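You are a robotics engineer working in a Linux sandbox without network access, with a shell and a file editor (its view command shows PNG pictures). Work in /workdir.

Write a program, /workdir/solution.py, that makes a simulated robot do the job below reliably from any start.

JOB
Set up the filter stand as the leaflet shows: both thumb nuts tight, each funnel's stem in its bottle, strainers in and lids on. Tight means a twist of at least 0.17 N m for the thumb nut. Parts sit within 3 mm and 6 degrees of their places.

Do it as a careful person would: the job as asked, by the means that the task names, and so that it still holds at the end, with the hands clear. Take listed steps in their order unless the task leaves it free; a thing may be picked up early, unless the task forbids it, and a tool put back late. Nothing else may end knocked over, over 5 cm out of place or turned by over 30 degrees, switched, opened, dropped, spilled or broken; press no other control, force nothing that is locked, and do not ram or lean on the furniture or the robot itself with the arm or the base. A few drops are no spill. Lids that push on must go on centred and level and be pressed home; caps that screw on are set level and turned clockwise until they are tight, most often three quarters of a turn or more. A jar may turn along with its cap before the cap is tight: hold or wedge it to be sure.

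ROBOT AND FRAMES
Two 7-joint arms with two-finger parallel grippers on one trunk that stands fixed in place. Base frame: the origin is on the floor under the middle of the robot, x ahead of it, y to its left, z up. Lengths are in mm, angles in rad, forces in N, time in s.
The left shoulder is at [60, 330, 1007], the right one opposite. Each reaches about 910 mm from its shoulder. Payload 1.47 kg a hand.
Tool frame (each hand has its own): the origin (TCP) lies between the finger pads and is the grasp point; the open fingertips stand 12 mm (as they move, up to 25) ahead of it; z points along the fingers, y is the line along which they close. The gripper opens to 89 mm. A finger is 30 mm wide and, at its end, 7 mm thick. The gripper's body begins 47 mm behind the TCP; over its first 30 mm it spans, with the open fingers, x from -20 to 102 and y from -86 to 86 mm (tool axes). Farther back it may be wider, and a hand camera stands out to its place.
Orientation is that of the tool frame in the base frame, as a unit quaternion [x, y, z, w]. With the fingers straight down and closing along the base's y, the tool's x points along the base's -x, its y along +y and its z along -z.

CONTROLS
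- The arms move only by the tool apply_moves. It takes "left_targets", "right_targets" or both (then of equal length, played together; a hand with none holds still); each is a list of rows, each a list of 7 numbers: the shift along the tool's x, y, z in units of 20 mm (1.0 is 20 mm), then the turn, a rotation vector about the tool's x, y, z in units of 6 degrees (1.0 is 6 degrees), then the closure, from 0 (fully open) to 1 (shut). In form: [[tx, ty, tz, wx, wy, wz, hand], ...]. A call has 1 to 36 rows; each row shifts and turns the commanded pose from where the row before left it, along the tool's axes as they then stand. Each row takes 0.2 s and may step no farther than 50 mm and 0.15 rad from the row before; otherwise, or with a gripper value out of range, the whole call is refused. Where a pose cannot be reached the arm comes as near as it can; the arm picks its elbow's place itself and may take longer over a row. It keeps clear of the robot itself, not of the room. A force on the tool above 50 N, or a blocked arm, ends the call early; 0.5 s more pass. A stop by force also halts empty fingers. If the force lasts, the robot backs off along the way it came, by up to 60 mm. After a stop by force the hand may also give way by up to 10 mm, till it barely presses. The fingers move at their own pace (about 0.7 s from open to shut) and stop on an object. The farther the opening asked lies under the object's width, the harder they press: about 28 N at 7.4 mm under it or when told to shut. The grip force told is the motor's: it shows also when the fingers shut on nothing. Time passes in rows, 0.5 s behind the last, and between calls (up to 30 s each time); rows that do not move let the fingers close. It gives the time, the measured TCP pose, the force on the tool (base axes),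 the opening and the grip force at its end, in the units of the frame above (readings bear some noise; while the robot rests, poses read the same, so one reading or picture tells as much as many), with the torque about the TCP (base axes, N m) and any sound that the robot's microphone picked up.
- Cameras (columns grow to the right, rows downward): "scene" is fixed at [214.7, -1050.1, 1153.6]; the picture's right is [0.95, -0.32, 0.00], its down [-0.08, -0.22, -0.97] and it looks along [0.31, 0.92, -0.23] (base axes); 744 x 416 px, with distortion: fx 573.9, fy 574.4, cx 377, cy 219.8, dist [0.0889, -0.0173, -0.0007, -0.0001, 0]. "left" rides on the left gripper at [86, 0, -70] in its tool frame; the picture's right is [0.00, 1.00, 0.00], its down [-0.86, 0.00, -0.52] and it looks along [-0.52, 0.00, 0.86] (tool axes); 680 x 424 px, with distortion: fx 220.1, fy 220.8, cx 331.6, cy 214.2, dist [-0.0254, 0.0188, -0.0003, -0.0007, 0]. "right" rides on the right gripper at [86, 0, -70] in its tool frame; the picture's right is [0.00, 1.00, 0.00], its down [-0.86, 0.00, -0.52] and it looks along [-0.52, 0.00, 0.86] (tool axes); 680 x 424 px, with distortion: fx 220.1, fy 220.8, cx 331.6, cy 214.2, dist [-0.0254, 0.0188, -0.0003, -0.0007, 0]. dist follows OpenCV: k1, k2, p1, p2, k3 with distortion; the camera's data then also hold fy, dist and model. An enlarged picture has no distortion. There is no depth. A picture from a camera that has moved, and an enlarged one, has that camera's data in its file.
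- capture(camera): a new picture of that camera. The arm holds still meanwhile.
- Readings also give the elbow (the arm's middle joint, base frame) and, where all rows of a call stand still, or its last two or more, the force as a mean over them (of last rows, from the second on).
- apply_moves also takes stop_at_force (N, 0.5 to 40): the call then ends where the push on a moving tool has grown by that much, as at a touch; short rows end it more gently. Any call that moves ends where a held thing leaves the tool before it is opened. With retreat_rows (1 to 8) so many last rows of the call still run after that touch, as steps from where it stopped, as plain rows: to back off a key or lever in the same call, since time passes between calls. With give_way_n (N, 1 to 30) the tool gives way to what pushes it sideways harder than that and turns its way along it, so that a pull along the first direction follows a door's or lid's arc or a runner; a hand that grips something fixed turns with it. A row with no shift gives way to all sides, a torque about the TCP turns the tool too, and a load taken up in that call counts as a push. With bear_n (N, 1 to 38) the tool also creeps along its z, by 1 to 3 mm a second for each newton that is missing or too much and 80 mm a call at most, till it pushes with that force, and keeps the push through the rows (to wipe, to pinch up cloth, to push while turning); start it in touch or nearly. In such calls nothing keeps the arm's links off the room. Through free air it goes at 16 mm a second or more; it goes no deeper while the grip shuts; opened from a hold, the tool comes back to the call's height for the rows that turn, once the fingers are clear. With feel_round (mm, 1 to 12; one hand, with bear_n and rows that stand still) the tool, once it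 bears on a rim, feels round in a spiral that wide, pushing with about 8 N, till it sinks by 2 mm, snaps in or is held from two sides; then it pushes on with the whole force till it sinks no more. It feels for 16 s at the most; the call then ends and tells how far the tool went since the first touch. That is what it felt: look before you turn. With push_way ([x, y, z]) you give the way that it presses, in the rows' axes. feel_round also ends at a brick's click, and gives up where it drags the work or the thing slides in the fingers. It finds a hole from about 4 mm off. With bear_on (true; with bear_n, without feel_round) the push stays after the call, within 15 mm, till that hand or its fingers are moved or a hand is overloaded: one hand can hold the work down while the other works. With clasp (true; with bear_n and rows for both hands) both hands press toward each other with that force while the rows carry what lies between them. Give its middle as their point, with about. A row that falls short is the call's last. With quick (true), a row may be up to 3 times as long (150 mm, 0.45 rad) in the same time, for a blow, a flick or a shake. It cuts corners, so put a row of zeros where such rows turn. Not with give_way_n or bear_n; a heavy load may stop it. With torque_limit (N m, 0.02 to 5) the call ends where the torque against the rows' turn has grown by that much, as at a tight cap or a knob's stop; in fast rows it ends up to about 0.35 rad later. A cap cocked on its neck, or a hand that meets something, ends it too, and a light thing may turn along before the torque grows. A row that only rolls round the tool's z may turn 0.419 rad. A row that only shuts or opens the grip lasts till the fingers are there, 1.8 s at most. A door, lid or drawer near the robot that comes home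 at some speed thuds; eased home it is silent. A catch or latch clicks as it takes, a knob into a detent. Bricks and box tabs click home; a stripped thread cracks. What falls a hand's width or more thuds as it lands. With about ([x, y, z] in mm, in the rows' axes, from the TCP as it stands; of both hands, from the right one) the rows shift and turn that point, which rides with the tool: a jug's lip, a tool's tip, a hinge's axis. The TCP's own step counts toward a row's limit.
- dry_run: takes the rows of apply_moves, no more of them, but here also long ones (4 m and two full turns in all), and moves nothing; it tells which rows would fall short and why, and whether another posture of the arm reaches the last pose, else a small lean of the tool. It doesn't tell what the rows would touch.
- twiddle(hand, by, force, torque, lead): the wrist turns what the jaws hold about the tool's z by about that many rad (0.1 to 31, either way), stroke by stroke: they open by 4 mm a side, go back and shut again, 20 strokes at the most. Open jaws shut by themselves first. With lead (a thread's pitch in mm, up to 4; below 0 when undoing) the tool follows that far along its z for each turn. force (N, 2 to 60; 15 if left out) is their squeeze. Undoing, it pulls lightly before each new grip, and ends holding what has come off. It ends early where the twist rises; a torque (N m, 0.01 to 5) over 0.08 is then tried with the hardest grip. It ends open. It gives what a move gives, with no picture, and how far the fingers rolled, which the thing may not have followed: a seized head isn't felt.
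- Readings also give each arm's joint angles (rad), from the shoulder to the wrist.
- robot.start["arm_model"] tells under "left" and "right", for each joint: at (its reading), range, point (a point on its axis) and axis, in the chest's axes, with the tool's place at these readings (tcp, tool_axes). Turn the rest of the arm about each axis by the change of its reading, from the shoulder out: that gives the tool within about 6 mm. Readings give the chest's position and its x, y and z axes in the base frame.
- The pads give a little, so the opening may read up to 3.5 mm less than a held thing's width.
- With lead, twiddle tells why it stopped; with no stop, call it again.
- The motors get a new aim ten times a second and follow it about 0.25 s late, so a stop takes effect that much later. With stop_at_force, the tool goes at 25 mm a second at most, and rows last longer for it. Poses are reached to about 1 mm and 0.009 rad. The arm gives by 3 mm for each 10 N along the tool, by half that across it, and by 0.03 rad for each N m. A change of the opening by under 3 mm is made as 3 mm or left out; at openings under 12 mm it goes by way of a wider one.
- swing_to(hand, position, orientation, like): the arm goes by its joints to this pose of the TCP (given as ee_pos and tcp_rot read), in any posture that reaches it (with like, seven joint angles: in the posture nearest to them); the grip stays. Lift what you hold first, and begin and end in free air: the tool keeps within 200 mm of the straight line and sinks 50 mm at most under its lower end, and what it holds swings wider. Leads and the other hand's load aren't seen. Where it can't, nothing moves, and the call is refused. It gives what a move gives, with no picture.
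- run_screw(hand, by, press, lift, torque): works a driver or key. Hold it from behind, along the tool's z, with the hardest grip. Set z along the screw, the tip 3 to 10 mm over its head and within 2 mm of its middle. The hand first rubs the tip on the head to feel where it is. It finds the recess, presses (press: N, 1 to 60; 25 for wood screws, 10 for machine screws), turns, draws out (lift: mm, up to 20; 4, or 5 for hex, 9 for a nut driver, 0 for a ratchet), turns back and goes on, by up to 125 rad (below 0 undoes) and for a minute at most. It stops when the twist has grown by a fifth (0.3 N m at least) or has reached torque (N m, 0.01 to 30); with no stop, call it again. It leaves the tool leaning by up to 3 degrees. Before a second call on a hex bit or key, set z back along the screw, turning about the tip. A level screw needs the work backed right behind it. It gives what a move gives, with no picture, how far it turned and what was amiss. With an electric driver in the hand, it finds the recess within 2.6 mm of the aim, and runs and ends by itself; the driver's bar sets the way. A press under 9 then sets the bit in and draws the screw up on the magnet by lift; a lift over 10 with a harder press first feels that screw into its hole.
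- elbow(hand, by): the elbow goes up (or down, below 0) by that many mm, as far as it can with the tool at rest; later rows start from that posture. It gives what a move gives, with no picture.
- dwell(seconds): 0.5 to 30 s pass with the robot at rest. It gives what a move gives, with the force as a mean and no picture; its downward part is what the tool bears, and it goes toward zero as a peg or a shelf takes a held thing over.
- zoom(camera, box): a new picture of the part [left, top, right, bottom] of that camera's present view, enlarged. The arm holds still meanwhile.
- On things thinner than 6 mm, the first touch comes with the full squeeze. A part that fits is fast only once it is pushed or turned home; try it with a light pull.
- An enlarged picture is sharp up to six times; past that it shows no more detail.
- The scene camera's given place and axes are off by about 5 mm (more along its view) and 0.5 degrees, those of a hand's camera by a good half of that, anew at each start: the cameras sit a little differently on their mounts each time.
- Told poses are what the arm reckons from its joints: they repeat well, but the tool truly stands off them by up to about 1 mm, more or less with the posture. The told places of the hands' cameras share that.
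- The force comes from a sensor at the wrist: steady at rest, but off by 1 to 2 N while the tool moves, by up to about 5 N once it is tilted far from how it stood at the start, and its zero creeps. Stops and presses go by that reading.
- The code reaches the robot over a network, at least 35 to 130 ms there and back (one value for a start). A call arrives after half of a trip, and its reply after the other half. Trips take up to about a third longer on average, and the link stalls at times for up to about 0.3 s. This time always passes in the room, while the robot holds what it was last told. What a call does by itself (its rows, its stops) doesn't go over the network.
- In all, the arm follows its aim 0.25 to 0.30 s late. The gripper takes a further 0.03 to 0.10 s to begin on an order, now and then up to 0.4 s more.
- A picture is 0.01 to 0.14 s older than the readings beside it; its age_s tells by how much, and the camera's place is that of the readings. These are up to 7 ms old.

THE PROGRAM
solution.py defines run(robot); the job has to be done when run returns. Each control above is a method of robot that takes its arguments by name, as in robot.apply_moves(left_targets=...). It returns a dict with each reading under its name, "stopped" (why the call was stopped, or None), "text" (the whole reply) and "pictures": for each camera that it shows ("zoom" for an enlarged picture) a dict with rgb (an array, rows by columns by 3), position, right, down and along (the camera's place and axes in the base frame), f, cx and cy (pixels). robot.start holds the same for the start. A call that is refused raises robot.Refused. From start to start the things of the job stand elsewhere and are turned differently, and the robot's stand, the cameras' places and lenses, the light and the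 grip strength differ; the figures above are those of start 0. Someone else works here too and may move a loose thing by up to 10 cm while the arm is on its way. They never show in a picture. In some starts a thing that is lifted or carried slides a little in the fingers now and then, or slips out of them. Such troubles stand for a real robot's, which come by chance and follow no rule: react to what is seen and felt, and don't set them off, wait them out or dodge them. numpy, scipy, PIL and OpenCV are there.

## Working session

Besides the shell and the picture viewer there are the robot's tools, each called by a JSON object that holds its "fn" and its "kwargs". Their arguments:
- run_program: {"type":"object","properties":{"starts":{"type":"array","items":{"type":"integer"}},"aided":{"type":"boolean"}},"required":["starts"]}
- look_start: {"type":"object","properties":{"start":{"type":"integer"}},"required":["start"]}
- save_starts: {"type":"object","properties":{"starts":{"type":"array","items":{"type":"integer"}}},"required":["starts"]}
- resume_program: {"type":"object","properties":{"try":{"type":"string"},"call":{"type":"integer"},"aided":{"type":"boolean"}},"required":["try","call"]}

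Start 0 reads:
time: 0.0
left_ee_pos: [475.4, 243.9, 992.0]
left_tcp_rot: [0.001, 1.0, 0.0, 0.0]
left_force: [0.0, 0.0, 0.0]
left_torque: [0.0, 0.0, 0.0]
left_gripper_width: 88.8
left_gripper_force: 0.0
left_joint angles: [0.684, -0.185, -0.449, 2.147, -0.087, 1.164, -2.866]
left_elbow: [69.0, 352.0, 1304.0]
right_ee_pos: [349.8, -606.3, 1046.6]
right_tcp_rot: [0.0, 1.0, 0.0, 0.0]
right_force: [0.0, 0.0, 0.0]
right_torque: [0.0, 0.0, 0.0]
right_gripper_width: 88.8
right_gripper_force: 0.1
right_joint angles: [-0.663, -0.267, -0.086, 2.089, -0.023, 1.319, 2.402]
right_elbow: [36.0, -317.1, 1302.9]
chest position: [0.2, 0.1, 1006.9]
chest axes: [[1.0, -0.0002, 0.0], [0.0002, 1.0, 0.0], [0.0, 0.0, 1.0]]
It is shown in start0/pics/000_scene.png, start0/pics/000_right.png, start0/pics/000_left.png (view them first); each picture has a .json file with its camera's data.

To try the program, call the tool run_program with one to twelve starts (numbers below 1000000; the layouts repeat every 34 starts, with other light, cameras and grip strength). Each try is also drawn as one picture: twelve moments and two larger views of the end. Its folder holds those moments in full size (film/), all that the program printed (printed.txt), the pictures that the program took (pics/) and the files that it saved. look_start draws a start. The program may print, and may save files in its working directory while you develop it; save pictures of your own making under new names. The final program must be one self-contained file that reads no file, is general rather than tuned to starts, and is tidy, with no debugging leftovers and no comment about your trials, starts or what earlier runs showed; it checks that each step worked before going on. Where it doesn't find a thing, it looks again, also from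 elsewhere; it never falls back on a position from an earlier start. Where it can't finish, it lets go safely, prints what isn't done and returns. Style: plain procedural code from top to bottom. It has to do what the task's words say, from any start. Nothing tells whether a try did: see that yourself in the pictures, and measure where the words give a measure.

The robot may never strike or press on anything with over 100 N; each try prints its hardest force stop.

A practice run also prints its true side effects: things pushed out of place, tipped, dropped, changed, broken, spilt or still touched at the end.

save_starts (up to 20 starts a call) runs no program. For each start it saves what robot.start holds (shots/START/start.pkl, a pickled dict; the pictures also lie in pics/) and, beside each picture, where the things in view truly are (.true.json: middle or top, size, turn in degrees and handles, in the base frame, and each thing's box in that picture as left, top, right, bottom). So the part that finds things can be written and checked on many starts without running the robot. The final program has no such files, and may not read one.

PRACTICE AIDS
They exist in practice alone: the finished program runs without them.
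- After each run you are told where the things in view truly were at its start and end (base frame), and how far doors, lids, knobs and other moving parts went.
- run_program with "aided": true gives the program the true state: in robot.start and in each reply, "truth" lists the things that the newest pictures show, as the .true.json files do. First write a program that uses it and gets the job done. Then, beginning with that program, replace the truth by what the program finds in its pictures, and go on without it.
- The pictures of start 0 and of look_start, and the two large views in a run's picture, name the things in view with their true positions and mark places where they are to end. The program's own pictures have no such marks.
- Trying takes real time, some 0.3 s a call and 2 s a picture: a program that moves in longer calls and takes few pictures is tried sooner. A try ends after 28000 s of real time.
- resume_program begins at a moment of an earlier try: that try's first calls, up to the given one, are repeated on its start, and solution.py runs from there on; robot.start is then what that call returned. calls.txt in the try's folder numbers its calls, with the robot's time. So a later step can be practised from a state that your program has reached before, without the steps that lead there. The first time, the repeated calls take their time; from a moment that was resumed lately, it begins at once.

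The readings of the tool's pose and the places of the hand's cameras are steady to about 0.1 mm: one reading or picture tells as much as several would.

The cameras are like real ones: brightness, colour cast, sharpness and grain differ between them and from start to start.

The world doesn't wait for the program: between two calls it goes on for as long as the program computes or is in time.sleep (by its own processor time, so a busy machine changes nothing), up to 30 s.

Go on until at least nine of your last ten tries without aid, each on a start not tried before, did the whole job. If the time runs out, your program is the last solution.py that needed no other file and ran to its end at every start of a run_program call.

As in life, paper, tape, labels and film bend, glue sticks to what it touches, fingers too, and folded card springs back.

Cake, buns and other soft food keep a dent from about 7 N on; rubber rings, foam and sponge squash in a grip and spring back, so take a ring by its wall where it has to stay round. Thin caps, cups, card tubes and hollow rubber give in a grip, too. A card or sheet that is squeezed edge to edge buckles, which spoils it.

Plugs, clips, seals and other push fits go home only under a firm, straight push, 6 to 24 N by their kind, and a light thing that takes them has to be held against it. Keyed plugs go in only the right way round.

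```bash
cd /workdir; ls -laR . | head -50; cat start0/pics/*.json; nproc; free -g
```

```text
.:
total 16
drwxr-xr-x  4 agent agent 4096 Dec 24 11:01 .
drwxr-xr-x 22 root  root  4096 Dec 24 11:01 ..
drwxr-xr-x  2 agent agent 4096 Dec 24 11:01 pics
drwxr-xr-x  3 agent agent 4096 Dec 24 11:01 start0

./pics:
total 8
drwxr-xr-x 2 agent agent 4096 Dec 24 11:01 .
drwxr-xr-x 4 agent agent 4096 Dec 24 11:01 ..

./start0:
total 12
drwxr-xr-x 3 agent agent 4096 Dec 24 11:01 .
drwxr-xr-x 4 agent agent 4096 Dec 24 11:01 ..
drwxr-xr-x 2 agent agent 4096 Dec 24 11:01 pics

./start0/pics:
total 1080
drwxr-xr-x 2 agent agent   4096 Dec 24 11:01 .
drwxr-xr-x 3 agent agent   4096 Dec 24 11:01 ..
-rw-r--r-- 1 agent agent    271 Jan  1  1970 000_left.json
-rw-r--r-- 1 agent agent 329616 Jan  1  1970 000_left.png
-rw-r--r-- 1 agent agent    275 Jan  1  1970 000_right.json
-rw-r--r-- 1 agent agent 379154 Jan  1  1970 000_right.png
-rw-r--r-- 1 agent agent    278 Jan  1  1970 000_scene.json
-rw-r--r-- 1 agent agent 372620 Jan  1  1970 000_scene.png
{"position": [389.4, 244.2, 1062.4], "right": [0.0013, 1.0, 0.0], "down": [0.8559, -0.0012, 0.5171], "along": [0.5171, -0.0006, -0.8559], "f": 220.1, "cx": 331.6, "cy": 214.2, "fy": 220.8, "dist": [-0.0254, 0.0188, -0.0003, -0.0007, 0], "model": "radial", "age_s": 0.034}{"position": [264.0, -605.8, 1116.6], "right": [0.0001, 1.0, -0.0007], "down": [0.8555, 0.0002, 0.5178], "along": [0.5178, -0.0007, -0.8555], "f": 220.1, "cx": 331.6, "cy": 214.2, "fy": 220.8, "dist": [-0.0254, 0.0188, -0.0003, -0.0007, 0], "model": "radial", "age_s": 0.041}{"position": [214.7, -1050.1, 1153.6], "right": [0.9473, -0.3204, 0.0], "down": [-0.0751, -0.2219, -0.9722], "along": [0.3115, 0.9209, -0.2343], "f": 573.9, "cx": 377.0, "cy": 219.8, "fy": 574.4, "dist": [0.0889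, -0.0173, -0.0007, -0.0001, 0], "model": "radial", "age_s": 0.096}2
               total        used        free      shared  buff/cache   available
Mem:               3           0           3           0           0           3
Swap:              0           0           0
```

View /workdir/start0/pics/000_scene.png

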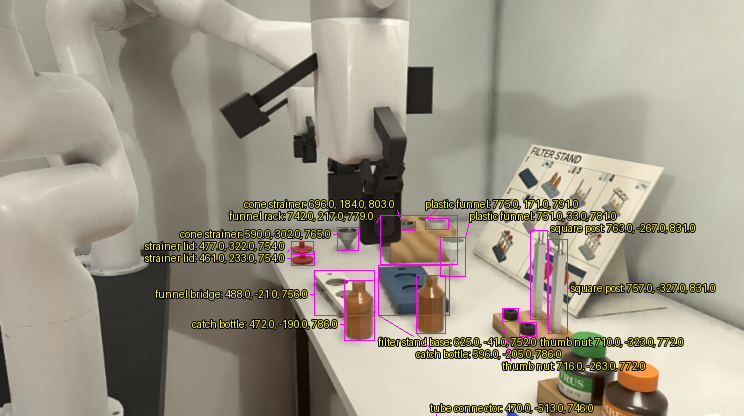

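View /workdir/start0/pics/000_right.png

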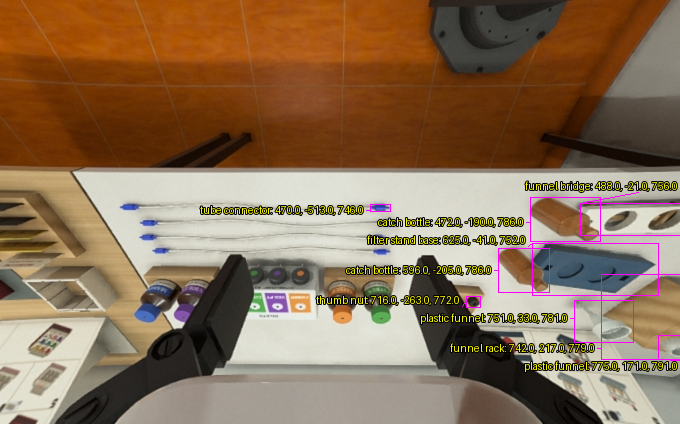

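View /workdir/start0/pics/000_left.png

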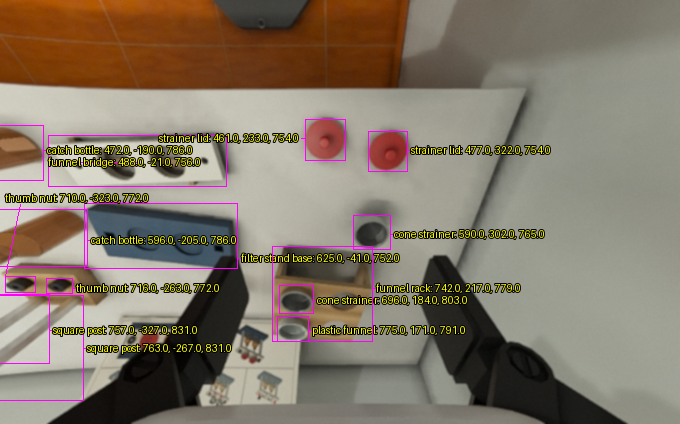

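{"fn": "save_starts", "kwargs": {"starts": [0,1,2,3,4,5,6,7,8,9,10,11,12,13,14,15,16,17,18,19]}}

```text
shots/0: start.pkl, pics/000_scene.true.json, pics/000_right.true.json, pics/000_left.true.json
shots/1: start.pkl, pics/000_scene.true.json, pics/000_right.true.json, pics/000_left.true.json
shots/2: start.pkl, pics/000_scene.true.json, pics/000_right.true.json, pics/000_left.true.json
shots/3: start.pkl, pics/000_scene.true.json, pics/000_right.true.json, pics/000_left.true.json
shots/4: start.pkl, pics/000_scene.true.json, pics/000_right.true.json, pics/000_left.true.json
shots/5: start.pkl, pics/000_scene.true.json, pics/000_right.true.json, pics/000_left.true.json
shots/6: start.pkl, pics/000_scene.true.json, pics/000_right.true.json, pics/000_left.true.json
shots/7: start.pkl, pics/000_scene.true.json, pics/000_right.true.json, pics/000_left.true.json
shots/8: start.pkl, pics/000_scene.true.json, pics/000_right.true.json, pics/000_left.true.json
shots/9: start.pkl, pics/000_scene.true.json, pics/000_right.true.json, pics/000_left.true.json
shots/10: start.pkl, pics/000_scene.true.json, pics/000_right.true.json, pics/000_left.true.json
shots/11: start.pkl, pics/000_scene.true.json, pics/000_right.true.json, pics/000_left.true.json
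shots/12: start.pkl, pics/000_scene.true.json, pics/000_right.true.json, pics/000_left.true.json
shots/13: start.pkl, pics/000_scene.true.json, pics/000_right.true.json, pics/000_left.true.json
shots/14: start.pkl, pics/000_scene.true.json, pics/000_right.true.json, pics/000_left.true.json
shots/15: start.pkl, pics/000_scene.true.json, pics/000_right.true.json, pics/000_left.true.json
shots/16: start.pkl, pics/000_scene.true.json, pics/000_right.true.json, pics/000_left.true.json
shots/17: start.pkl, pics/000_scene.true.json, pics/000_right.true.json, pics/000_left.true.json
shots/18: start.pkl, pics/000_scene.true.json, pics/000_right.true.json, pics/000_left.true.json
shots/19: start.pkl, pics/000_scene.true.json, pics/000_right.true.json, pics/000_left.true.json
```

```bash
cd /workdir; ls -R shots | head -40; cat shots/0/pics/*scene.true.json; python3 -c "
import pickle
d=pickle.load(open('shots/0/start.pkl','rb'))
for k,v in d.items():
    if k!='pictures': print(k,v)
"; python3 -V; pip list 2>/dev/null
```

```text
shots:
0
1
10
11
12
13
14
15
16
17
18
19
2
3
4
5
6
7
8
9

shots/0:
pics
start.pkl

shots/0/pics:
000_left.json
000_left.png
000_left.true.json
000_right.json
000_right.png
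000_right.true.json
000_scene.json
000_scene.png
000_scene.true.json

shots/1:
pics
start.pkl
{"time_s": 0.0, "things": [{"name": "filter stand base", "centre": [625.0, -41.0, 752.0], "size": [216.0, 96.0, 24.0], "yaw": -99.0, "tilt": 0, "foot_top_z": [740.0, 764.0], "box": [378, 265, 449, 315]}, {"name": "funnel bridge", "centre": [488.0, -21.0, 756.0], "size": [212.0, 58.0, 12.0], "yaw": 92.0, "tilt": 0, "foot_top_z": [750.0, 762.0], "box": [314, 270, 374, 315]}, {"name": "square post", "centre": [763.0, -267.0, 831.0], "size": [14.0, 14.0, 170.0], "yaw": -95.0, "tilt": 0, "foot_top_z": [746.0, 916.0], "box": [530, 230, 547, 319]}, {"name": "catch bottle", "centre": [472.0, -190.0, 786.0], "size": [48.0, 48.0, 92.0], "yaw": 127.0, "tilt": 0, "foot_top_z": [740.0, 832.0], "box": [344, 280, 374, 340]}, {"name": "plastic funnel", "centre": [751.0, 33.0, 781.0], "size": [54.0, 54.0, 82.0], "yaw": -13.0, "tilt": 0, "foot_top_z": [740.0, 822.0], "box": [440, 237, 465, 276]}, {"name": "cone strainer", "centre": [590.0, 302.0, 765.0], "size": [54.0, 54.0, 51.0], "yaw": -148.0, "tilt": 0, "foot_top_z": [740.0, 791.0], "box": [337, 227, 358, 250]}, {"name": "strainer lid", "centre": [477.0, 322.0, 754.0], "size": [54.0, 54.0, 27.0], "yaw": -69.0, "tilt": 0, "foot_top_z": [740.0, 767.0], "box": [291, 241, 313, 254]}, {"name": "square post", "centre": [757.0, -327.0, 831.0], "size": [14.0, 14.0, 170.0], "yaw": -95.0, "tilt": 0, "foot_top_z": [746.0, 916.0], "box": [548, 239, 567, 333]}, {"name": "catch bottle", "centre": [596.0, -205.0, 786.0], "size": [48.0, 48.0, 92.0], "yaw": -145.0, "tilt": 0, "foot_top_z": [740.0, 832.0], "box": [416, 275, 445, 333]}, {"name": "plastic funnel", "centre": [775.0, 171.0, 791.0], "size": [54.0, 54.0, 82.0], "yaw": -99.0, "tilt": 0, "foot_top_z":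 [750.0, 832.0], "box": [425, 218, 448, 229]}, {"name": "cone strainer", "centre": [696.0, 184.0, 803.0], "size": [54.0, 54.0, 51.0], "yaw": -99.0, "tilt": 0, "foot_top_z": [778.0, 829.0], "box": [401, 221, 415, 230]}, {"name": "strainer lid", "centre": [461.0, 233.0, 754.0], "size": [54.0, 54.0, 27.0], "yaw": 99.0, "tilt": 0, "foot_top_z": [740.0, 767.0], "box": [291, 251, 314, 265]}, {"name": "thumb nut", "centre": [716.0, -263.0, 772.0], "size": [25.0, 25.0, 13.0], "yaw": -95.0, "tilt": 0, "foot_top_z": [766.0, 779.0], "box": [502, 308, 518, 321]}, {"name": "thumb nut", "centre": [710.0, -323.0, 772.0], "size": [25.0, 25.0, 13.0], "yaw": -95.0, "tilt": 0, "foot_top_z": [766.0, 779.0], "box": [519, 322, 536, 336]}, {"name": "funnel rack", "centre": [742.0, 217.0, 779.0], "size": [156.0, 156.0, 78.0], "yaw": -99.0, "tilt": 0, "foot_top_z": [740.0, 818.0], "box": [380, 215, 457, 264]}, {"name": "tube connector", "centre": [470.0, -513.0, 746.0], "size": [12.0, 12.0, 36.0], "yaw": 180.0, "tilt": 90, "foot_top_z": [738.0, 754.0], "box": [430, 433, 442, 440]}]}stopped None
text time: 0.0
left_ee_pos: [475.4, 243.9, 992.0]
left_tcp_rot: [0.001, 1.0, 0.0, 0.0]
left_force: [0.0, 0.0, 0.0]
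left_torque: [0.0, 0.0, 0.0]
left_gripper_width: 88.8
left_gripper_force: 0.0
left_joint angles: [0.684, -0.185, -0.449, 2.147, -0.087, 1.164, -2.866]
left_elbow: [69.0, 352.0, 1304.0]
right_ee_pos: [349.8, -606.3, 1046.6]
right_tcp_rot: [0.0, 1.0, 0.0, 0.0]
right_force: [0.0, 0.0, 0.0]
right_torque: [0.0, 0.0, 0.0]
right_gripper_width: 88.8
right_gripper_force: 0.1
right_joint angles: [-0.663, -0.267, -0.086, 2.089, -0.023, 1.319, 2.402]
right_elbow: [36.0, -317.1, 1302.9]
chest position: [0.2, 0.1, 1006.9]
chest axes: [[1.0, -0.0002, 0.0], [0.0002, 1.0, 0.0], [0.0, 0.0, 1.0]]
time 0.0
left_ee_pos [475.4, 243.9, 992.0]
left_tcp_rot [0.001, 1.0, 0.0, 0.0]
left_force [0.0, 0.0, 0.0]
left_torque [0.0, 0.0, 0.0]
left_gripper_width 88.8
left_gripper_force 0.0
left_joint angles [0.684, -0.185, -0.449, 2.147, -0.087, 1.164, -2.866]
left_elbow [69.0, 352.0, 1304.0]
right_ee_pos [349.8, -606.3, 1046.6]
right_tcp_rot [0.0, 1.0, 0.0, 0.0]
right_force [0.0, 0.0, 0.0]
right_torque [0.0, 0.0, 0.0]
right_gripper_width 88.8
right_gripper_force 0.1
right_joint angles [-0.663, -0.267, -0.086, 2.089, -0.023, 1.319, 2.402]
right_elbow [36.0, -317.1, 1302.9]
chest position [0.2, 0.1, 1006.9]
chest axes [[1.0, -0.0002, 0.0], [0.0002, 1.0, 0.0], [0.0, 0.0, 1.0]]
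arm_model {'left': {'at': [0.68417, -0.18553, -0.44872, 2.14728, -0.08762, 1.16396, -2.86583], 'range': [[-3.05433, 3.05433], [-2.02458, 2.05949], [-3.05433, 3.05433], [-0.05236, 3.15905], [-3.05433, 3.05433], [-1.65806, 3.10669], [-3.05433, 3.05433]], 'point': [[60.0, 330.0, 0.0], [60.0, 330.0, 0.0], [18.1, 364.2, 288.0], [68.5, 352.4, 296.7], [402.3, 264.6, 231.8], [402.3, 264.6, 231.8], [475.3, 243.9, 134.8]], 'axis': [[0.0, 0.0, -1.0], [0.6321, 0.7749, 0.0], [0.143, -0.1166, -0.9828], [0.239, 0.9677, -0.0801], [-0.8831, 0.2509, 0.3964], [0.2734, 0.9619, 0.0003], [0.0006, -0.0004, 1.0]], 'slides': [False, False, False, False, False, False, False], 'tcp': [475.2, 244.0, -15.0], 'tool_axes': [[-1.0, 0.0011, 0.0006], [0.0011, 1.0, 0.0004], [-0.0006, 0.0004, -1.0]]}, 'right': {'at': [-0.66357, -0.26791, -0.0857, 2.08864, -0.02321, 1.31947, 2.40122], 'range': [[-3.05433, 3.05433], [-2.02458, 2.05949], [-3.05433, 3.05433], [-0.05236, 3.15905], [-3.05433, 3.05433], [-1.65806, 3.10669], [-3.05433, 3.05433]], 'point': [[60.0, -330.0, 0.0], [60.0, -330.0, 0.0], [-1.1, -282.2, 282.6], [35.9, -316.8, 296.4], [293.8, -555.0, 286.4], [293.8, -555.0, 286.4], [349.9, -606.2, 189.5]], 'axis': [[0.0, 0.0, 1.0], [0.6159, 0.7878, 0.0], [-0.2085, 0.163, 0.9643], [0.6786, 0.7341, 0.0226], [0.7152, -0.6534, -0.2482], [0.6745, 0.7382, 0.0001], [0.0005, -0.0003, -1.0]], 'slides': [False, False, False, False, False, False, False], 'tcp': [350.0, -606.3, 39.7], 'tool_axes': [[-1.0, -0.0001, -0.0005], [-0.0001, 1.0, -0.0003], [0.0005, -0.0003, -1.0]]}}
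Python 3.13.15
```

{"fn": "save_starts", "kwargs": {"starts": [20,21,22,23,24,25,26,27,28,29,30,31,32,33]}}

```text
shots/20: start.pkl, pics/000_scene.true.json, pics/000_right.true.json, pics/000_left.true.json
shots/21: start.pkl, pics/000_scene.true.json, pics/000_right.true.json, pics/000_left.true.json
shots/22: start.pkl, pics/000_scene.true.json, pics/000_right.true.json, pics/000_left.true.json
shots/23: start.pkl, pics/000_scene.true.json, pics/000_right.true.json, pics/000_left.true.json
shots/24: start.pkl, pics/000_scene.true.json, pics/000_right.true.json, pics/000_left.true.json
shots/25: start.pkl, pics/000_scene.true.json, pics/000_right.true.json, pics/000_left.true.json
shots/26: start.pkl, pics/000_scene.true.json, pics/000_right.true.json, pics/000_left.true.json
shots/27: start.pkl, pics/000_scene.true.json, pics/000_right.true.json, pics/000_left.true.json
shots/28: start.pkl, pics/000_scene.true.json, pics/000_right.true.json, pics/000_left.true.json
shots/29: start.pkl, pics/000_scene.true.json, pics/000_right.true.json, pics/000_left.true.json
shots/30: start.pkl, pics/000_scene.true.json, pics/000_right.true.json, pics/000_left.true.json
shots/31: start.pkl, pics/000_scene.true.json, pics/000_right.true.json, pics/000_left.true.json
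shots/32: start.pkl, pics/000_scene.true.json, pics/000_right.true.json, pics/000_left.true.json
shots/33: start.pkl, pics/000_scene.true.json, pics/000_right.true.json, pics/000_left.true.json
```

```bash
cd /workdir; cat > show.py <<'E'
import json,pickle,sys
for s in range(34):
    d=pickle.load(open(f'shots/{s}/start.pkl','rb'))
    T={}
    for c in ['scene','left','right']:
        for t in json.load(open(f'shots/{s}/pics/000_{c}.true.json'))['things']:
            T[(t['name'],tuple(t['centre']))]=t
    print('==',s,d['left_ee_pos'],d['right_ee_pos'],d['chest position'],d['pictures']['scene']['position'])
    for k in sorted(T):
        t=T[k]
        print('   ',t['name'],[int(x) for x in t['centre']],[int(x) for x in t['size']],int(t['yaw']),t['tilt'],t['foot_top_z'], {a:b for a,b in t.items() if a not in('name','centre','size','yaw','tilt','foot_top_z','box')} or '')
E
python3 show.py > all.txt; head -150 all.txt; python3 -c "
import cv2,scipy,numpy,PIL;print(cv2.__version__,scipy.__version__,numpy.__version__)
import matplotlib"
```

```text
== 0 [475.4, 243.9, 992.0] [349.8, -606.3, 1046.6] [0.2, 0.1, 1006.9] [  214.7 -1050.1  1153.6]
    catch bottle [472, -190, 786] [48, 48, 92] 127 0 [740.0, 832.0] 
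    catch bottle [596, -205, 786] [48, 48, 92] -145 0 [740.0, 832.0] 
    cone strainer [590, 302, 765] [54, 54, 51] -148 0 [740.0, 791.0] 
    cone strainer [696, 184, 803] [54, 54, 51] -99 0 [778.0, 829.0] 
    filter stand base [625, -41, 752] [216, 96, 24] -99 0 [740.0, 764.0] 
    funnel bridge [488, -21, 756] [212, 58, 12] 92 0 [750.0, 762.0] 
    funnel rack [742, 217, 779] [156, 156, 78] -99 0 [740.0, 818.0] 
    plastic funnel [751, 33, 781] [54, 54, 82] -13 0 [740.0, 822.0] 
    plastic funnel [775, 171, 791] [54, 54, 82] -99 0 [750.0, 832.0] 
    square post [757, -327, 831] [14, 14, 170] -95 0 [746.0, 916.0] 
    square post [763, -267, 831] [14, 14, 170] -95 0 [746.0, 916.0] 
    strainer lid [461, 233, 754] [54, 54, 27] 99 0 [740.0, 767.0] 
    strainer lid [477, 322, 754] [54, 54, 27] -69 0 [740.0, 767.0] 
    thumb nut [710, -323, 772] [25, 25, 13] -95 0 [766.0, 779.0] 
    thumb nut [716, -263, 772] [25, 25, 13] -95 0 [766.0, 779.0] 
    tube connector [470, -513, 746] [12, 12, 36] 180 90 [738.0, 754.0] 
== 1 [436.6, 153.3, 1026.9] [416.5, -201.3, 1051.5] [-0.0, 0.2, 1006.9] [ 138.9 -773.4 1207.3]
    bridge rest [500, 0, 745] [148, 68, 10] -90 0 [740.0, 750.0] 
    catch bottle [488, -319, 786] [48, 48, 92] -25 0 [740.0, 832.0] 
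    catch bottle [781, -276, 786] [48, 48, 92] -78 0 [740.0, 832.0] 
    cone strainer [635, 427, 765] [54, 54, 51] -166 0 [740.0, 791.0] 
    cone strainer [736, 91, 765] [54, 54, 51] -172 0 [740.0, 791.0] 
    filter stand base [679, -57, 752] [216, 96, 24] 168 0 [740.0, 764.0] 
    funnel bridge [497, -161, 751] [212, 58, 12] -91 3 [740.0, 763.0] 
    funnel rack [660, 250, 779] [156, 156, 78] -90 0 [740.0, 818.0] 
    plastic funnel [472, 248, 781] [54, 54, 82] -26 0 [740.0, 822.0] 
    plastic funnel [605, 73, 781] [54, 54, 82] 176 0 [740.0, 822.0] 
    square post [701, -229, 831] [14, 14, 170] -91 0 [746.0, 916.0] 
    square post [702, -169, 831] [14, 14, 170] -91 0 [746.0, 916.0] 
    strainer lid [465, 139, 754] [54, 54, 27] -90 0 [740.0, 767.0] 
    strainer lid [546, 393, 754] [54, 54, 27] 101 0 [740.0, 767.0] 
    thumb nut [654, -228, 772] [25, 25, 13] -91 0 [766.0, 779.0] 
    thumb nut [655, -168, 772] [25, 25, 13] -91 0 [766.0, 779.0] 
== 2 [392.7, 244.8, 1068.2] [507.4, -31.4, 1012.7] [-0.1, 0.1, 1007.1] [  63.2 -596.  1261.3]
    bridge rest [400, 50, 745] [148, 68, 10] -90 0 [740.0, 750.0] 
    catch bottle [459, -216, 786] [48, 48, 92] -101 0 [740.0, 832.0] 
    catch bottle [460, -122, 786] [48, 48, 92] 128 0 [740.0, 832.0] 
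    cone strainer [530, 471, 765] [54, 54, 51] -91 0 [740.0, 791.0] 
    cone strainer [751, 349, 765] [54, 54, 51] 141 0 [740.0, 791.0] 
    filter stand base [580, 89, 752] [216, 96, 24] 150 0 [740.0, 764.0] 
    funnel bridge [346, -52, 752] [212, 58, 12] 93 11 [740.0, 763.0] 
    plastic funnel [453, 456, 781] [54, 54, 82] -166 0 [740.0, 822.0] 
    plastic funnel [660, 459, 781] [54, 54, 82] -4 0 [740.0, 822.0] 
    post block [612, -98, 756] [110, 90, 33] -81 0 [740.0, 773.0] 
    square post [629, -65, 831] [14, 14, 170] -81 0 [746.0, 916.0] 
    square post [638, -124, 831] [14, 14, 170] -81 0 [746.0, 916.0] 
    strainer lid [404, 182, 754] [54, 54, 27] -58 0 [740.0, 767.0] 
    strainer lid [420, 346, 754] [54, 54, 27] -67 0 [740.0, 767.0] 
    thumb nut [583, -72, 772] [25, 25, 13] -81 0 [766.0, 779.0] 
    thumb nut [592, -131, 772] [25, 25, 13] -81 0 [766.0, 779.0] 
== 3 [382.4, 260.5, 1093.8] [437.1, -153.0, 1049.9] [0.1, -0.0, 1007.0] [ 298.1 -765.1 1144.8]
    catch bottle [464, -104, 786] [48, 48, 92] -79 0 [740.0, 832.0] 
    catch bottle [570, -313, 786] [48, 48, 92] 113 0 [740.0, 832.0] 
    cone strainer [554, 256, 803] [54, 54, 51] -89 0 [778.0, 829.0] 
    cone strainer [598, 471, 765] [54, 54, 51] 65 0 [740.0, 791.0] 
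    filter stand base [636, 29, 752] [216, 96, 24] 67 0 [740.0, 764.0] 
    funnel bridge [435, 124, 756] [212, 58, 12] 89 0 [749.0, 762.0] 
    funnel rack [593, 297, 779] [156, 156, 78] -89 0 [740.0, 818.0] 
    plastic funnel [632, 337, 791] [54, 54, 82] -89 0 [750.0, 832.0] 
    plastic funnel [633, 258, 791] [54, 54, 82] -89 0 [750.0, 832.0] 
    post block [515, -203, 756] [110, 90, 33] -89 0 [740.0, 773.0] 
    square post [537, -233, 831] [14, 14, 170] -89 0 [746.0, 916.0] 
    square post [537, -173, 831] [14, 14, 170] -89 0 [746.0, 916.0] 
    strainer lid [453, 340, 754] [54, 54, 27] 9 0 [740.0, 767.0] 
    strainer lid [742, 315, 754] [54, 54, 27] -69 0 [740.0, 767.0] 
    thumb nut [490, -233, 772] [25, 25, 13] -89 0 [766.0, 779.0] 
    thumb nut [490, -173, 772] [25, 25, 13] -89 0 [766.0, 779.0] 
== 4 [441.4, 140.3, 1011.6] [424.8, -183.7, 1079.0] [-0.2, -0.1, 1007.0] [ 202.8 -851.6 1233.2]
    bridge rest [400, -50, 745] [148, 68, 10] -90 0 [740.0, 750.0] 
    catch bottle [421, -258, 786] [48, 48, 92] -139 0 [740.0, 832.0] 
    catch bottle [504, -399, 786] [48, 48, 92] -178 0 [740.0, 832.0] 
    cone strainer [522, 22, 765] [54, 54, 51] -3 0 [740.0, 791.0] 
    cone strainer [660, 309, 765] [54, 54, 51] 177 0 [740.0, 791.0] 
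    filter stand base [621, -33, 752] [216, 96, 24] 85 0 [740.0, 764.0] 
    funnel bridge [437, -52, 755] [212, 58, 12] -89 18 [740.0, 771.0] 
    funnel rack [592, 178, 779] [156, 156, 78] -85 0 [740.0, 818.0] 
    plastic funnel [351, 29, 781] [54, 54, 82] 50 0 [740.0, 822.0] 
    plastic funnel [629, 221, 791] [54, 54, 82] -85 0 [750.0, 832.0] 
    square post [598, -215, 831] [14, 14, 170] -52 0 [746.0, 916.0] 
    square post [635, -262, 831] [14, 14, 170] -52 0 [746.0, 916.0] 
    strainer lid [375, 280, 754] [54, 54, 27] 18 0 [740.0, 767.0] 
    strainer lid [411, 167, 754] [54, 54, 27] -122 0 [740.0, 767.0] 
    thumb nut [561, -244, 772] [25, 25, 13] -52 0 [766.0, 779.0] 
    thumb nut [598, -291, 772] [25, 25, 13] -52 0 [766.0, 779.0] 
== 5 [412.3, 209.3, 1051.0] [407.9, -218.3, 1086.1] [-0.2, -0.1, 1007.2] [  165.6 -1045.9  1351.5]
    bridge rest [436, -5, 745] [148, 68, 10] -81 0 [740.0, 750.0] 
    catch bottle [430, -195, 786] [48, 48, 92] -42 0 [740.0, 832.0] 
    catch bottle [516, -211, 786] [48, 48, 92] -46 0 [740.0, 832.0] 
    cone strainer [715, 125, 765] [54, 54, 51] 83 0 [740.0, 791.0] 
    cone strainer [768, 288, 765] [54, 54, 51] 162 0 [740.0, 791.0] 
    filter stand base [570, -34, 752] [216, 96, 24] -79 0 [740.0, 764.0] 
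    funnel bridge [436, -5, 756] [212, 58, 12] -81 0 [750.0, 762.0] 
    funnel rack [610, 250, 779] [156, 156, 78] -90 0 [740.0, 818.0] 
    plastic funnel [474, 207, 781] [54, 54, 82] 23 0 [740.0, 822.0] 
    plastic funnel [711, 12, 781] [54, 54, 82] -16 0 [740.0, 822.0] 
    square post [678, -227, 831] [14, 14, 170] -82 0 [746.0, 916.0] 
    square post [687, -287, 831] [14, 14, 170] -82 0 [746.0, 916.0] 
    strainer lid [418, 331, 754] [54, 54, 27] -177 0 [740.0, 767.0] 
    strainer lid [632, 388, 754] [54, 54, 27] -108 0 [740.0, 767.0] 
    thumb nut [632, -233, 772] [25, 25, 13] -82 0 [766.0, 779.0] 
    thumb nut [640, -293, 772] [25, 25, 13] -82 0 [766.0, 779.0] 
== 6 [371.1, 276.9, 1085.2] [505.0, -85.8, 1031.0] [-0.0, 0.0, 1007.0] [ 370.7 -691.6 1257.9]
    bridge rest [450, 100, 745] [148, 68, 10] -90 0 [740.0, 750.0] 
    catch bottle [477, -99, 786] [48, 48, 92] 71 0 [740.0, 832.0] 
    catch bottle [492, -203, 786] [48, 48, 92] -72 0 [740.0, 832.0] 
    cone strainer [570, 310, 803] [54, 54, 51] -90 0 [778.0, 829.0] 
    cone strainer [814, 398, 765] [54, 54, 51] -110 0 [740.0, 791.0] 
    filter stand base [577, 82, 752] [216, 96, 24] -79 0 [740.0, 764.0] 
    funnel bridge [385, 165, 746] [212, 58, 12] 92 0 [740.0, 752.0] 
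    plastic funnel [535, 511, 781] [54, 54, 82] 125 0 [740.0, 822.0] 
    plastic funnel [719, 153, 781] [54, 54, 82] -154 0 [740.0, 822.0] 
    post block [630, -163, 756] [110, 90, 33] -102 0 [740.0, 773.0] 
    square post [645, -197, 831] [14, 14, 170] -102 0 [746.0, 916.0] 
    square post [658, -139, 831] [14, 14, 170] -102 0 [746.0, 916.0] 
    strainer lid [474, 290, 754] [54, 54, 27] -82 0 [740.0, 767.0] 
    strainer lid [484, 398, 754] [54, 54, 27] 167 0 [740.0, 767.0] 
    thumb nut [599, -187, 772] [25, 25, 13] -102 0 [766.0, 779.0] 
    thumb nut [612, -129, 772] [25, 25, 13] -102 0 [766.0, 779.0] 
== 7 [412.5, 210.4, 1093.6] [381.5, -88.3, 1083.3] [-0.1, 0.0, 1007.0] [-1.0000e-01 -5.7460e+02  1.1897e+03]
    bridge rest [533, -14, 745] [148, 68, 10] -91 0 [740.0, 750.0] 
    catch bottle [542, -198, 786] [48, 48, 92] 74 0 [740.0, 832.0] 
    catch bottle [788, -139, 786] [48, 48, 92] 42 0 [740.0, 832.0] 
    cone strainer [582, 300, 765] [54, 54, 51] 176 0 [740.0, 791.0] 
    cone strainer [833, 403, 765] [54, 54, 51] 49 0 [740.0, 791.0] 
    filter stand base [707, 41, 752] [216, 96, 24] 128 0 [740.0, 764.0] 
    funnel bridge [533, -14, 756] [212, 58, 12] -91 0 [750.0, 762.0] 
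    funnel rack [710, 250, 779] [156, 156, 78] -90 0 [740.0, 818.0] 
    plastic funnel [488, 193, 781] [54, 54, 82] 163 0 [740.0, 822.0] 
    plastic funnel [490, 297, 781] [54, 54, 82] 69 0 [740.0, 822.0] 
    square post [678, -218, 831] [14, 14, 170] -75 0 [746.0, 916.0] 
    square post [693, -276, 831] [14, 14, 170] -75 0 [746.0, 916.0] 
    strainer lid [569, 218, 754] [54, 54, 27] -89 0 [740.0, 767.0] 
    strainer lid [672, 399, 754] [54, 54, 27] -4 0 [740.0, 767.0] 
    thumb nut [632, -230, 772] [25, 25, 13] -75 0 [766.0, 779.0] 
    thumb nut [648, -288, 772] [25, 25, 13] -75 0 [766.0, 779.0] 
== 8 [374.4, 112.4, 1081.8] [339.8, -616.4, 1084.6] [-0.0, 0.0, 1006.9] [ -93.1 -825.8 1249.1]
    catch bottle [533, -191, 786] [48, 48, 92] 74 0 [740.0, 832.0] 
    catch bottle [846, -363, 786] [48, 48, 92] 129 0 [740.0, 832.0] 
    cone strainer [516, 264, 765] [54, 54, 51] -105 0 [740.0, 791.0] 
    cone strainer [761, 26, 765] [54, 54, 51] 81 0 [740.0, 791.0] 
    filter stand base [657, -46, 752] [216, 96, 24] -85 0 [740.0, 764.0] 
    funnel bridge [519, -34, 756] [212, 58, 12] -71 0 [750.0, 762.0] 
    plastic funnel [694, 141, 791] [54, 54, 82] -97 0 [750.0, 832.0] 
    plastic funnel [703, 221, 791] [54, 54, 82] -97 0 [750.0, 832.0] 
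    square post [687, -286, 831] [14, 14, 170] -123 0 [746.0, 916.0] 
    square post [720, -236, 831] [14, 14, 170] -123 0 [746.0, 916.0] 
    strainer lid [491, 182, 754] [54, 54, 27] 167 0 [740.0, 767.0] 
    strainer lid [589, 368, 754] [54, 54, 27] 124 0 [740.0, 767.0] 
    thumb nut [648, -260, 772] [25, 25, 13] -123 0 [766.0, 779.0] 
4.12.0 1.16.1 2.3.5Traceback (most recent call last):
  File "<string>", line 3, in <module>
    import matplotlib
ModuleNotFoundError: No module named 'matplotlib'
```

```bash
cd /workdir; sed -n '150,1000p' all.txt | sed -e 's/\[48, 48, 92\]//; s/\[54, 54, 51\]//; s/\[54, 54, 82\]//; s/\[54, 54, 27\]//; s/\[14, 14, 170\]//; s/\[25, 25, 13\]//; s/\[216, 96, 24\]//; s/\[212, 58, 12\]//' | grep -E '==|bridge|base|rack' | sed 's/\.0//g' | cut -c1-100; awk '!/==/{ sub(/ \[.*/,""); print}' all.txt | sort | uniq -c
```

```text
== 9 [398.4, 235.5, 1063.3] [509.6, -225.9, 992.3] [-0.2, -0, 1007.1] [  27.2 -660.6 1099.9]
    filter stand base [597, -3, 752]  111 0 [740, 764] 
    funnel bridge [436, 42, 755]  -101 2 [745, 766] 
== 10 [421.7, 334, 1068] [457.2, -68.9, 1037.6] [-0.1, -0, 1006.9] [ 122.1 -512.  1255.7]
    bridge rest [450, 100, 745] [148, 68, 10] -90 0 [740, 750] 
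    filter stand base [617, 200, 752]  176 0 [740, 764] 
    funnel bridge [422, 21, 755]  -83 5 [740, 771] 
    funnel rack [605, 366, 779] [156, 156, 78] -87 0 [740, 818] 
== 11 [436.6, 152.9, 994.4] [447.4, -220.3, 1003.5] [-0, -0, 1006.8] [  62.3 -982.2 1267.2]
    bridge rest [434, -4, 745] [148, 68, 10] -80 0 [740, 750] 
    filter stand base [574, -29, 752]  -76 0 [740, 764] 
    funnel bridge [434, -4, 756]  -80 0 [750, 762] 
    funnel rack [608, 243, 779] [156, 156, 78] -88 0 [740, 818] 
== 12 [435.5, 156.1, 1064.8] [560, -292.9, 1008.1] [-0.1, -0, 1007.1] [   84.4 -1545.3  1463.6]
    filter stand base [714, -12, 752]  -107 0 [740, 764] 
    funnel bridge [508, -176, 746]  -150 0 [740, 752] 
== 13 [356.4, 162.8, 1093.2] [421.4, -191.5, 1087.1] [0.1, -0, 1007] [ 249.3 -781.5 1163.1]
    bridge rest [500, 0, 745] [148, 68, 10] -90 0 [740, 750] 
    filter stand base [698, -39, 752]  -102 0 [740, 764] 
    funnel bridge [470, 4, 756]  98 0 [750, 762] 
== 14 [545.8, 347.3, 1018.5] [509.2, -102.6, 1030.8] [-0, -0, 1006.9] [ -52.7 -933.3 1258.2]
    filter stand base [569, 95, 752]  93 0 [740, 764] 
    funnel bridge [445, 95, 756]  -75 0 [750, 762] 
    funnel rack [610, 300, 779] [156, 156, 78] -90 0 [740, 818] 
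== 15 [375.9, 109.8, 1092.7] [398.1, -236.8, 1064.1] [0.1, 0.1, 1007.1] [ -135.  -1023.3  1108.9]
    bridge rest [486, -27, 745] [148, 68, 10] -102 0 [740, 750] 
    filter stand base [614, -93, 752]  85 0 [740, 764] 
    funnel bridge [486, -27, 756]  -102 0 [750, 762] 
== 16 [431, 168.8, 995.8] [408.9, -216.5, 1034.4] [0.1, -0.1, 1007.1] [ 230.9 -784.5 1081.8]
    bridge rest [415, -74, 745] [148, 68, 10] -84 0 [740, 750] 
    filter stand base [686, -59, 752]  80 0 [740, 764] 
    funnel bridge [425, -13, 756]  -91 3 [745, 766] 
    funnel rack [610, 200, 779] [156, 156, 78] -90 0 [740, 818] 
== 17 [405.6, 223.4, 1085] [454.5, -87, 1037] [0.2, 0, 1007.1] [ 175.2 -787.  1140.5]
    bridge rest [450, 50, 745] [148, 68, 10] -90 0 [740, 750] 
    filter stand base [669, 3, 752]  106 0 [740, 764] 
    funnel bridge [427, 30, 756]  -95 10 [740, 771] 
    funnel rack [598, 217, 779] [156, 156, 78] -92 0 [740, 818] 
== 18 [430.2, 171.3, 1015.2] [458.4, -179.5, 1010.6] [0, 0, 1006.7] [ 106.9 -745.7 1087.1]
    filter stand base [630, 87, 752]  -168 0 [740, 764] 
    funnel bridge [423, 31, 755]  -65 8 [740, 770] 
    funnel rack [610, 250, 779] [156, 156, 78] -90 0 [740, 818] 
== 19 [438.1, 149.3, 1057.8] [406.9, -219.8, 1070.7] [-0.1, -0.1, 1006.9] [ 363.4 -817.  1237.5]
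    bridge rest [421, -52, 745] [148, 68, 10] -101 0 [740, 750] 
    filter stand base [618, -95, 752]  161 0 [740, 764] 
    funnel bridge [421, -52, 756]  -101 0 [750, 762] 
    funnel rack [610, 200, 779] [156, 156, 78] -90 0 [740, 818] 
== 20 [437, 241.4, 1038.1] [369.2, -129.8, 1091.5] [-0, 0.1, 1007] [ -22.5 -958.9 1297.2]
    bridge rest [446, 92, 745] [148, 68, 10] -90 0 [740, 750] 
    filter stand base [608, 107, 752]  -93 0 [740, 764] 
    funnel bridge [428, 98, 756]  87 0 [750, 762] 
    funnel rack [614, 368, 779] [156, 156, 78] -86 0 [740, 818] 
== 21 [437.8, 150.8, 1029.5] [420.7, -192.8, 1087.9] [0, -0.2, 1007.1] [ 179.8 -747.5 1219.8]
    bridge rest [494, -5, 745] [148, 68, 10] -84 0 [740, 750] 
    filter stand base [666, -60, 752]  -38 0 [740, 764] 
    funnel bridge [494, -5, 756]  -84 0 [750, 762] 
    funnel rack [697, 271, 779] [156, 156, 78] -80 0 [740, 818] 
== 22 [362.1, 148.5, 1080.6] [419.1, -196.2, 1035.8] [0.1, -0.1, 1007] [ 307.2 -779.9 1090.2]
    bridge rest [425, -6, 745] [148, 68, 10] -95 0 [740, 750] 
    filter stand base [648, -103, 752]  0 0 [740, 764] 
    funnel bridge [425, -6, 756]  -95 0 [750, 762] 
== 23 [441.1, 140.7, 1006.3] [472.3, -251.2, 1010.3] [0.1, 0, 1007.1] [  179.7 -1084.4  1307.2]
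    filter stand base [552, -13, 752]  -89 0 [740, 764] 
    funnel bridge [403, -43, 755]  -100 2 [745, 765] 
    funnel rack [564, 238, 779] [156, 156, 78] -90 0 [740, 818] 
== 24 [383.6, 258.8, 1093.1] [493.7, -609.8, 989.2] [-0.2, -0.1, 1007] [  99.7 -961.1 1077. ]
    filter stand base [665, 46, 752]  6 0 [740, 764] 
    funnel bridge [475, 123, 755]  -73 9 [740, 771] 
== 25 [381.9, 86.6, 1088.9] [476.8, -315.3, 1026.5] [-0.1, -0.1, 1006.9] [ -13.5 -745.  1095.8]
    filter stand base [647, -42, 752]  -94 0 [740, 764] 
    funnel bridge [494, -68, 756]  -101 0 [750, 762] 
== 26 [480.6, 233.1, 996.9] [406, -222.9, 1068.6] [-0.1, -0.1, 1007.1] [  219.7 -1017.5  1386.1]
    bridge rest [413, -2, 745] [148, 68, 10] -94 0 [740, 750] 
    filter stand base [581, 2, 752]  -92 0 [740, 764] 
    funnel bridge [413, -2, 756]  -94 0 [750, 762] 
    funnel rack [676, 212, 779] [156, 156, 78] -92 0 [740, 818] 
== 27 [423.2, 187.3, 1071.7] [416.8, -200.5, 1060] [0.1, -0, 1007.1] [ 251.5 -762.3 1156.6]
    bridge rest [450, 0, 745] [148, 68, 10] -90 0 [740, 750] 
    filter stand base [621, -96, 752]  2 0 [740, 764] 
    funnel bridge [612, 17, 746]  0 0 [740, 752] 
    funnel rack [570, 210, 779] [156, 156, 78] -87 0 [740, 818] 
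== 28 [403.6, 350.3, 1048] [448, -116.7, 1028.9] [0, -0, 1006.9] [  56.8 -924.5 1362.2]
    bridge rest [484, 88, 745] [148, 68, 10] -90 0 [740, 750] 
    filter stand base [613, 147, 752]  -91 0 [740, 764] 
    funnel bridge [484, 88, 756]  -90 0 [750, 762] 
== 29 [407.6, 218.2, 1089.7] [434.8, -157.9, 1046.7] [-0.1, 0.1, 1007] [ 276.6 -697.6 1238.1]
    bridge rest [450, 50, 745] [148, 68, 10] -90 0 [740, 750] 
    filter stand base [618, 83, 752]  -153 0 [740, 764] 
    funnel bridge [423, 42, 756]  71 0 [750, 762] 
    funnel rack [610, 300, 779] [156, 156, 78] -90 0 [740, 818] 
== 30 [428.8, 174.3, 1007.6] [438, -152.2, 1065.4] [-0.1, -0.1, 1006.9] [ 233.6 -730.2 1139.3]
    bridge rest [492, 17, 745] [148, 68, 10] -93 0 [740, 750] 
    filter stand base [630, 8, 752]  -87 0 [740, 764] 
    funnel bridge [493, 62, 755]  -75 2 [745, 765] 
    funnel rack [672, 253, 779] [156, 156, 78] -89 0 [740, 818] 
== 31 [442.1, 137.2, 1043.9] [400.4, -232.6, 1045.8] [-0.1, -0, 1006.9] [ 146.6 -781.7 1205.6]
    bridge rest [498, -53, 745] [148, 68, 10] -86 0 [740, 750] 
    filter stand base [679, -25, 752]  -11 0 [740, 764] 
    funnel bridge [498, -53, 756]  -86 0 [750, 762] 
    funnel rack [660, 250, 779] [156, 156, 78] -90 0 [740, 818] 
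== 32 [364.6, 141.8, 1085.6] [377.6, -268.6, 1069.8] [-0.2, -0, 1007.1] [ 199.4 -795.6 1144.6]
    bridge rest [474, -14, 745] [148, 68, 10] -94 0 [740, 750] 
    filter stand base [731, -65, 752]  -79 0 [740, 764] 
    funnel bridge [474, -14, 756]  -94 0 [750, 762] 
== 33 [414.3, 205.9, 1040.1] [437, -151.9, 1025.8] [-0.1, -0.2, 1007] [  13.3 -759.2 1207.4]
    bridge rest [372, -6, 745] [148, 68, 10] -89 0 [740, 750] 
    filter stand base [567, 32, 752]  -134 0 [740, 764] 
    funnel bridge [365, 29, 756]  96 0 [750, 762] 
    funnel rack [594, 251, 779] [156, 156, 78] -86 0 [740, 818] 
     24     bridge rest
     68     catch bottle
      2     citrus feed bottle
     68     cone strainer
      1     dosing pump
     34     filter stand base
     34     funnel bridge
     22     funnel rack
     68     plastic funnel
     12     post block
     68     square post
     68     strainer lid
     68     thumb nut
      6     tube connector
      1     violet feed bottle
```

```bash
cd /workdir; mkdir -p v; cat > mont.py <<'E'
import cv2,sys,numpy as np
out=sys.argv[1]; cols=int(sys.argv[2]); sc=float(sys.argv[3]); fs=sys.argv[4:]
ims=[cv2.imread(f) for f in fs]
ims=[cv2.resize(i,None,fx=sc,fy=sc,interpolation=cv2.INTER_AREA if sc<1 else cv2.INTER_CUBIC) for i in ims]
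h=max(i.shape[0] for i in ims); w=max(i.shape[1] for i in ims)
rows=(len(ims)+cols-1)//cols
M=np.zeros((rows*h,cols*w,3),np.uint8)
for k,i in enumerate(ims):
    cv2.putText(i,fs[k][-30:],(3,12),0,0.4,(0,255,255),1)
    M[k//cols*h:k//cols*h+i.shape[0],k%cols*w:k%cols*w+i.shape[1]]=i
cv2.imwrite(out,M)
E
python3 mont.py v/a.png 2 1 shots/{1,2,3,4,5,6}/pics/000_scene.png
```

```text
(no output)
```

View /workdir/v/a.png

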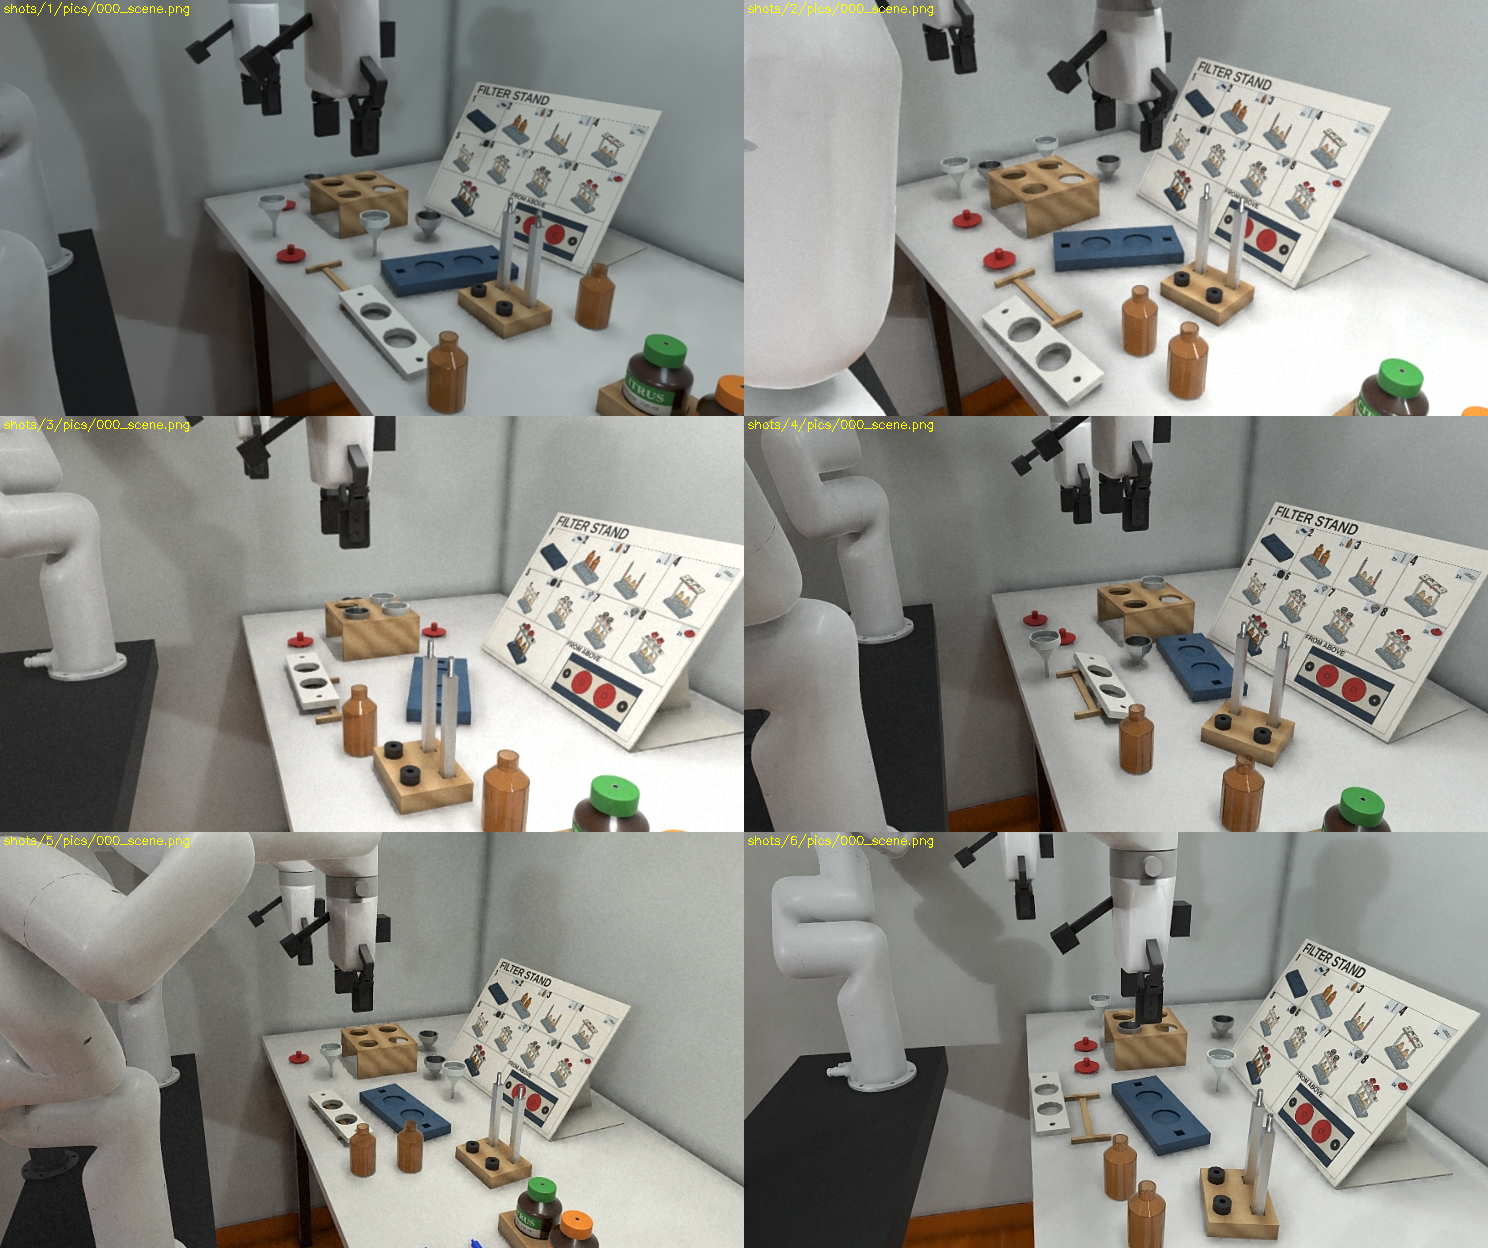

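```bash
cd /workdir; cat > solution.py <<'E'
import numpy as np
def run(robot):
    print(robot.start.get('truth'))
    for box in [(400,50,660,300),(440,80,540,150),(520,90,640,180),(400,150,520,230),(500,160,620,230),(440,180,590,280),(300,210,450,290),(400,170,520,330),(230,260,380,410),(360,270,490,410),(190,130,320,230),(230,140,400,260)]:
        r=robot.zoom(camera='scene',box=list(box))
    print(r['text']); print({k:(v if k!='rgb' else v.shape) for k,v in r['pictures']['zoom'].items()})
E
```

```text
(no output)
```

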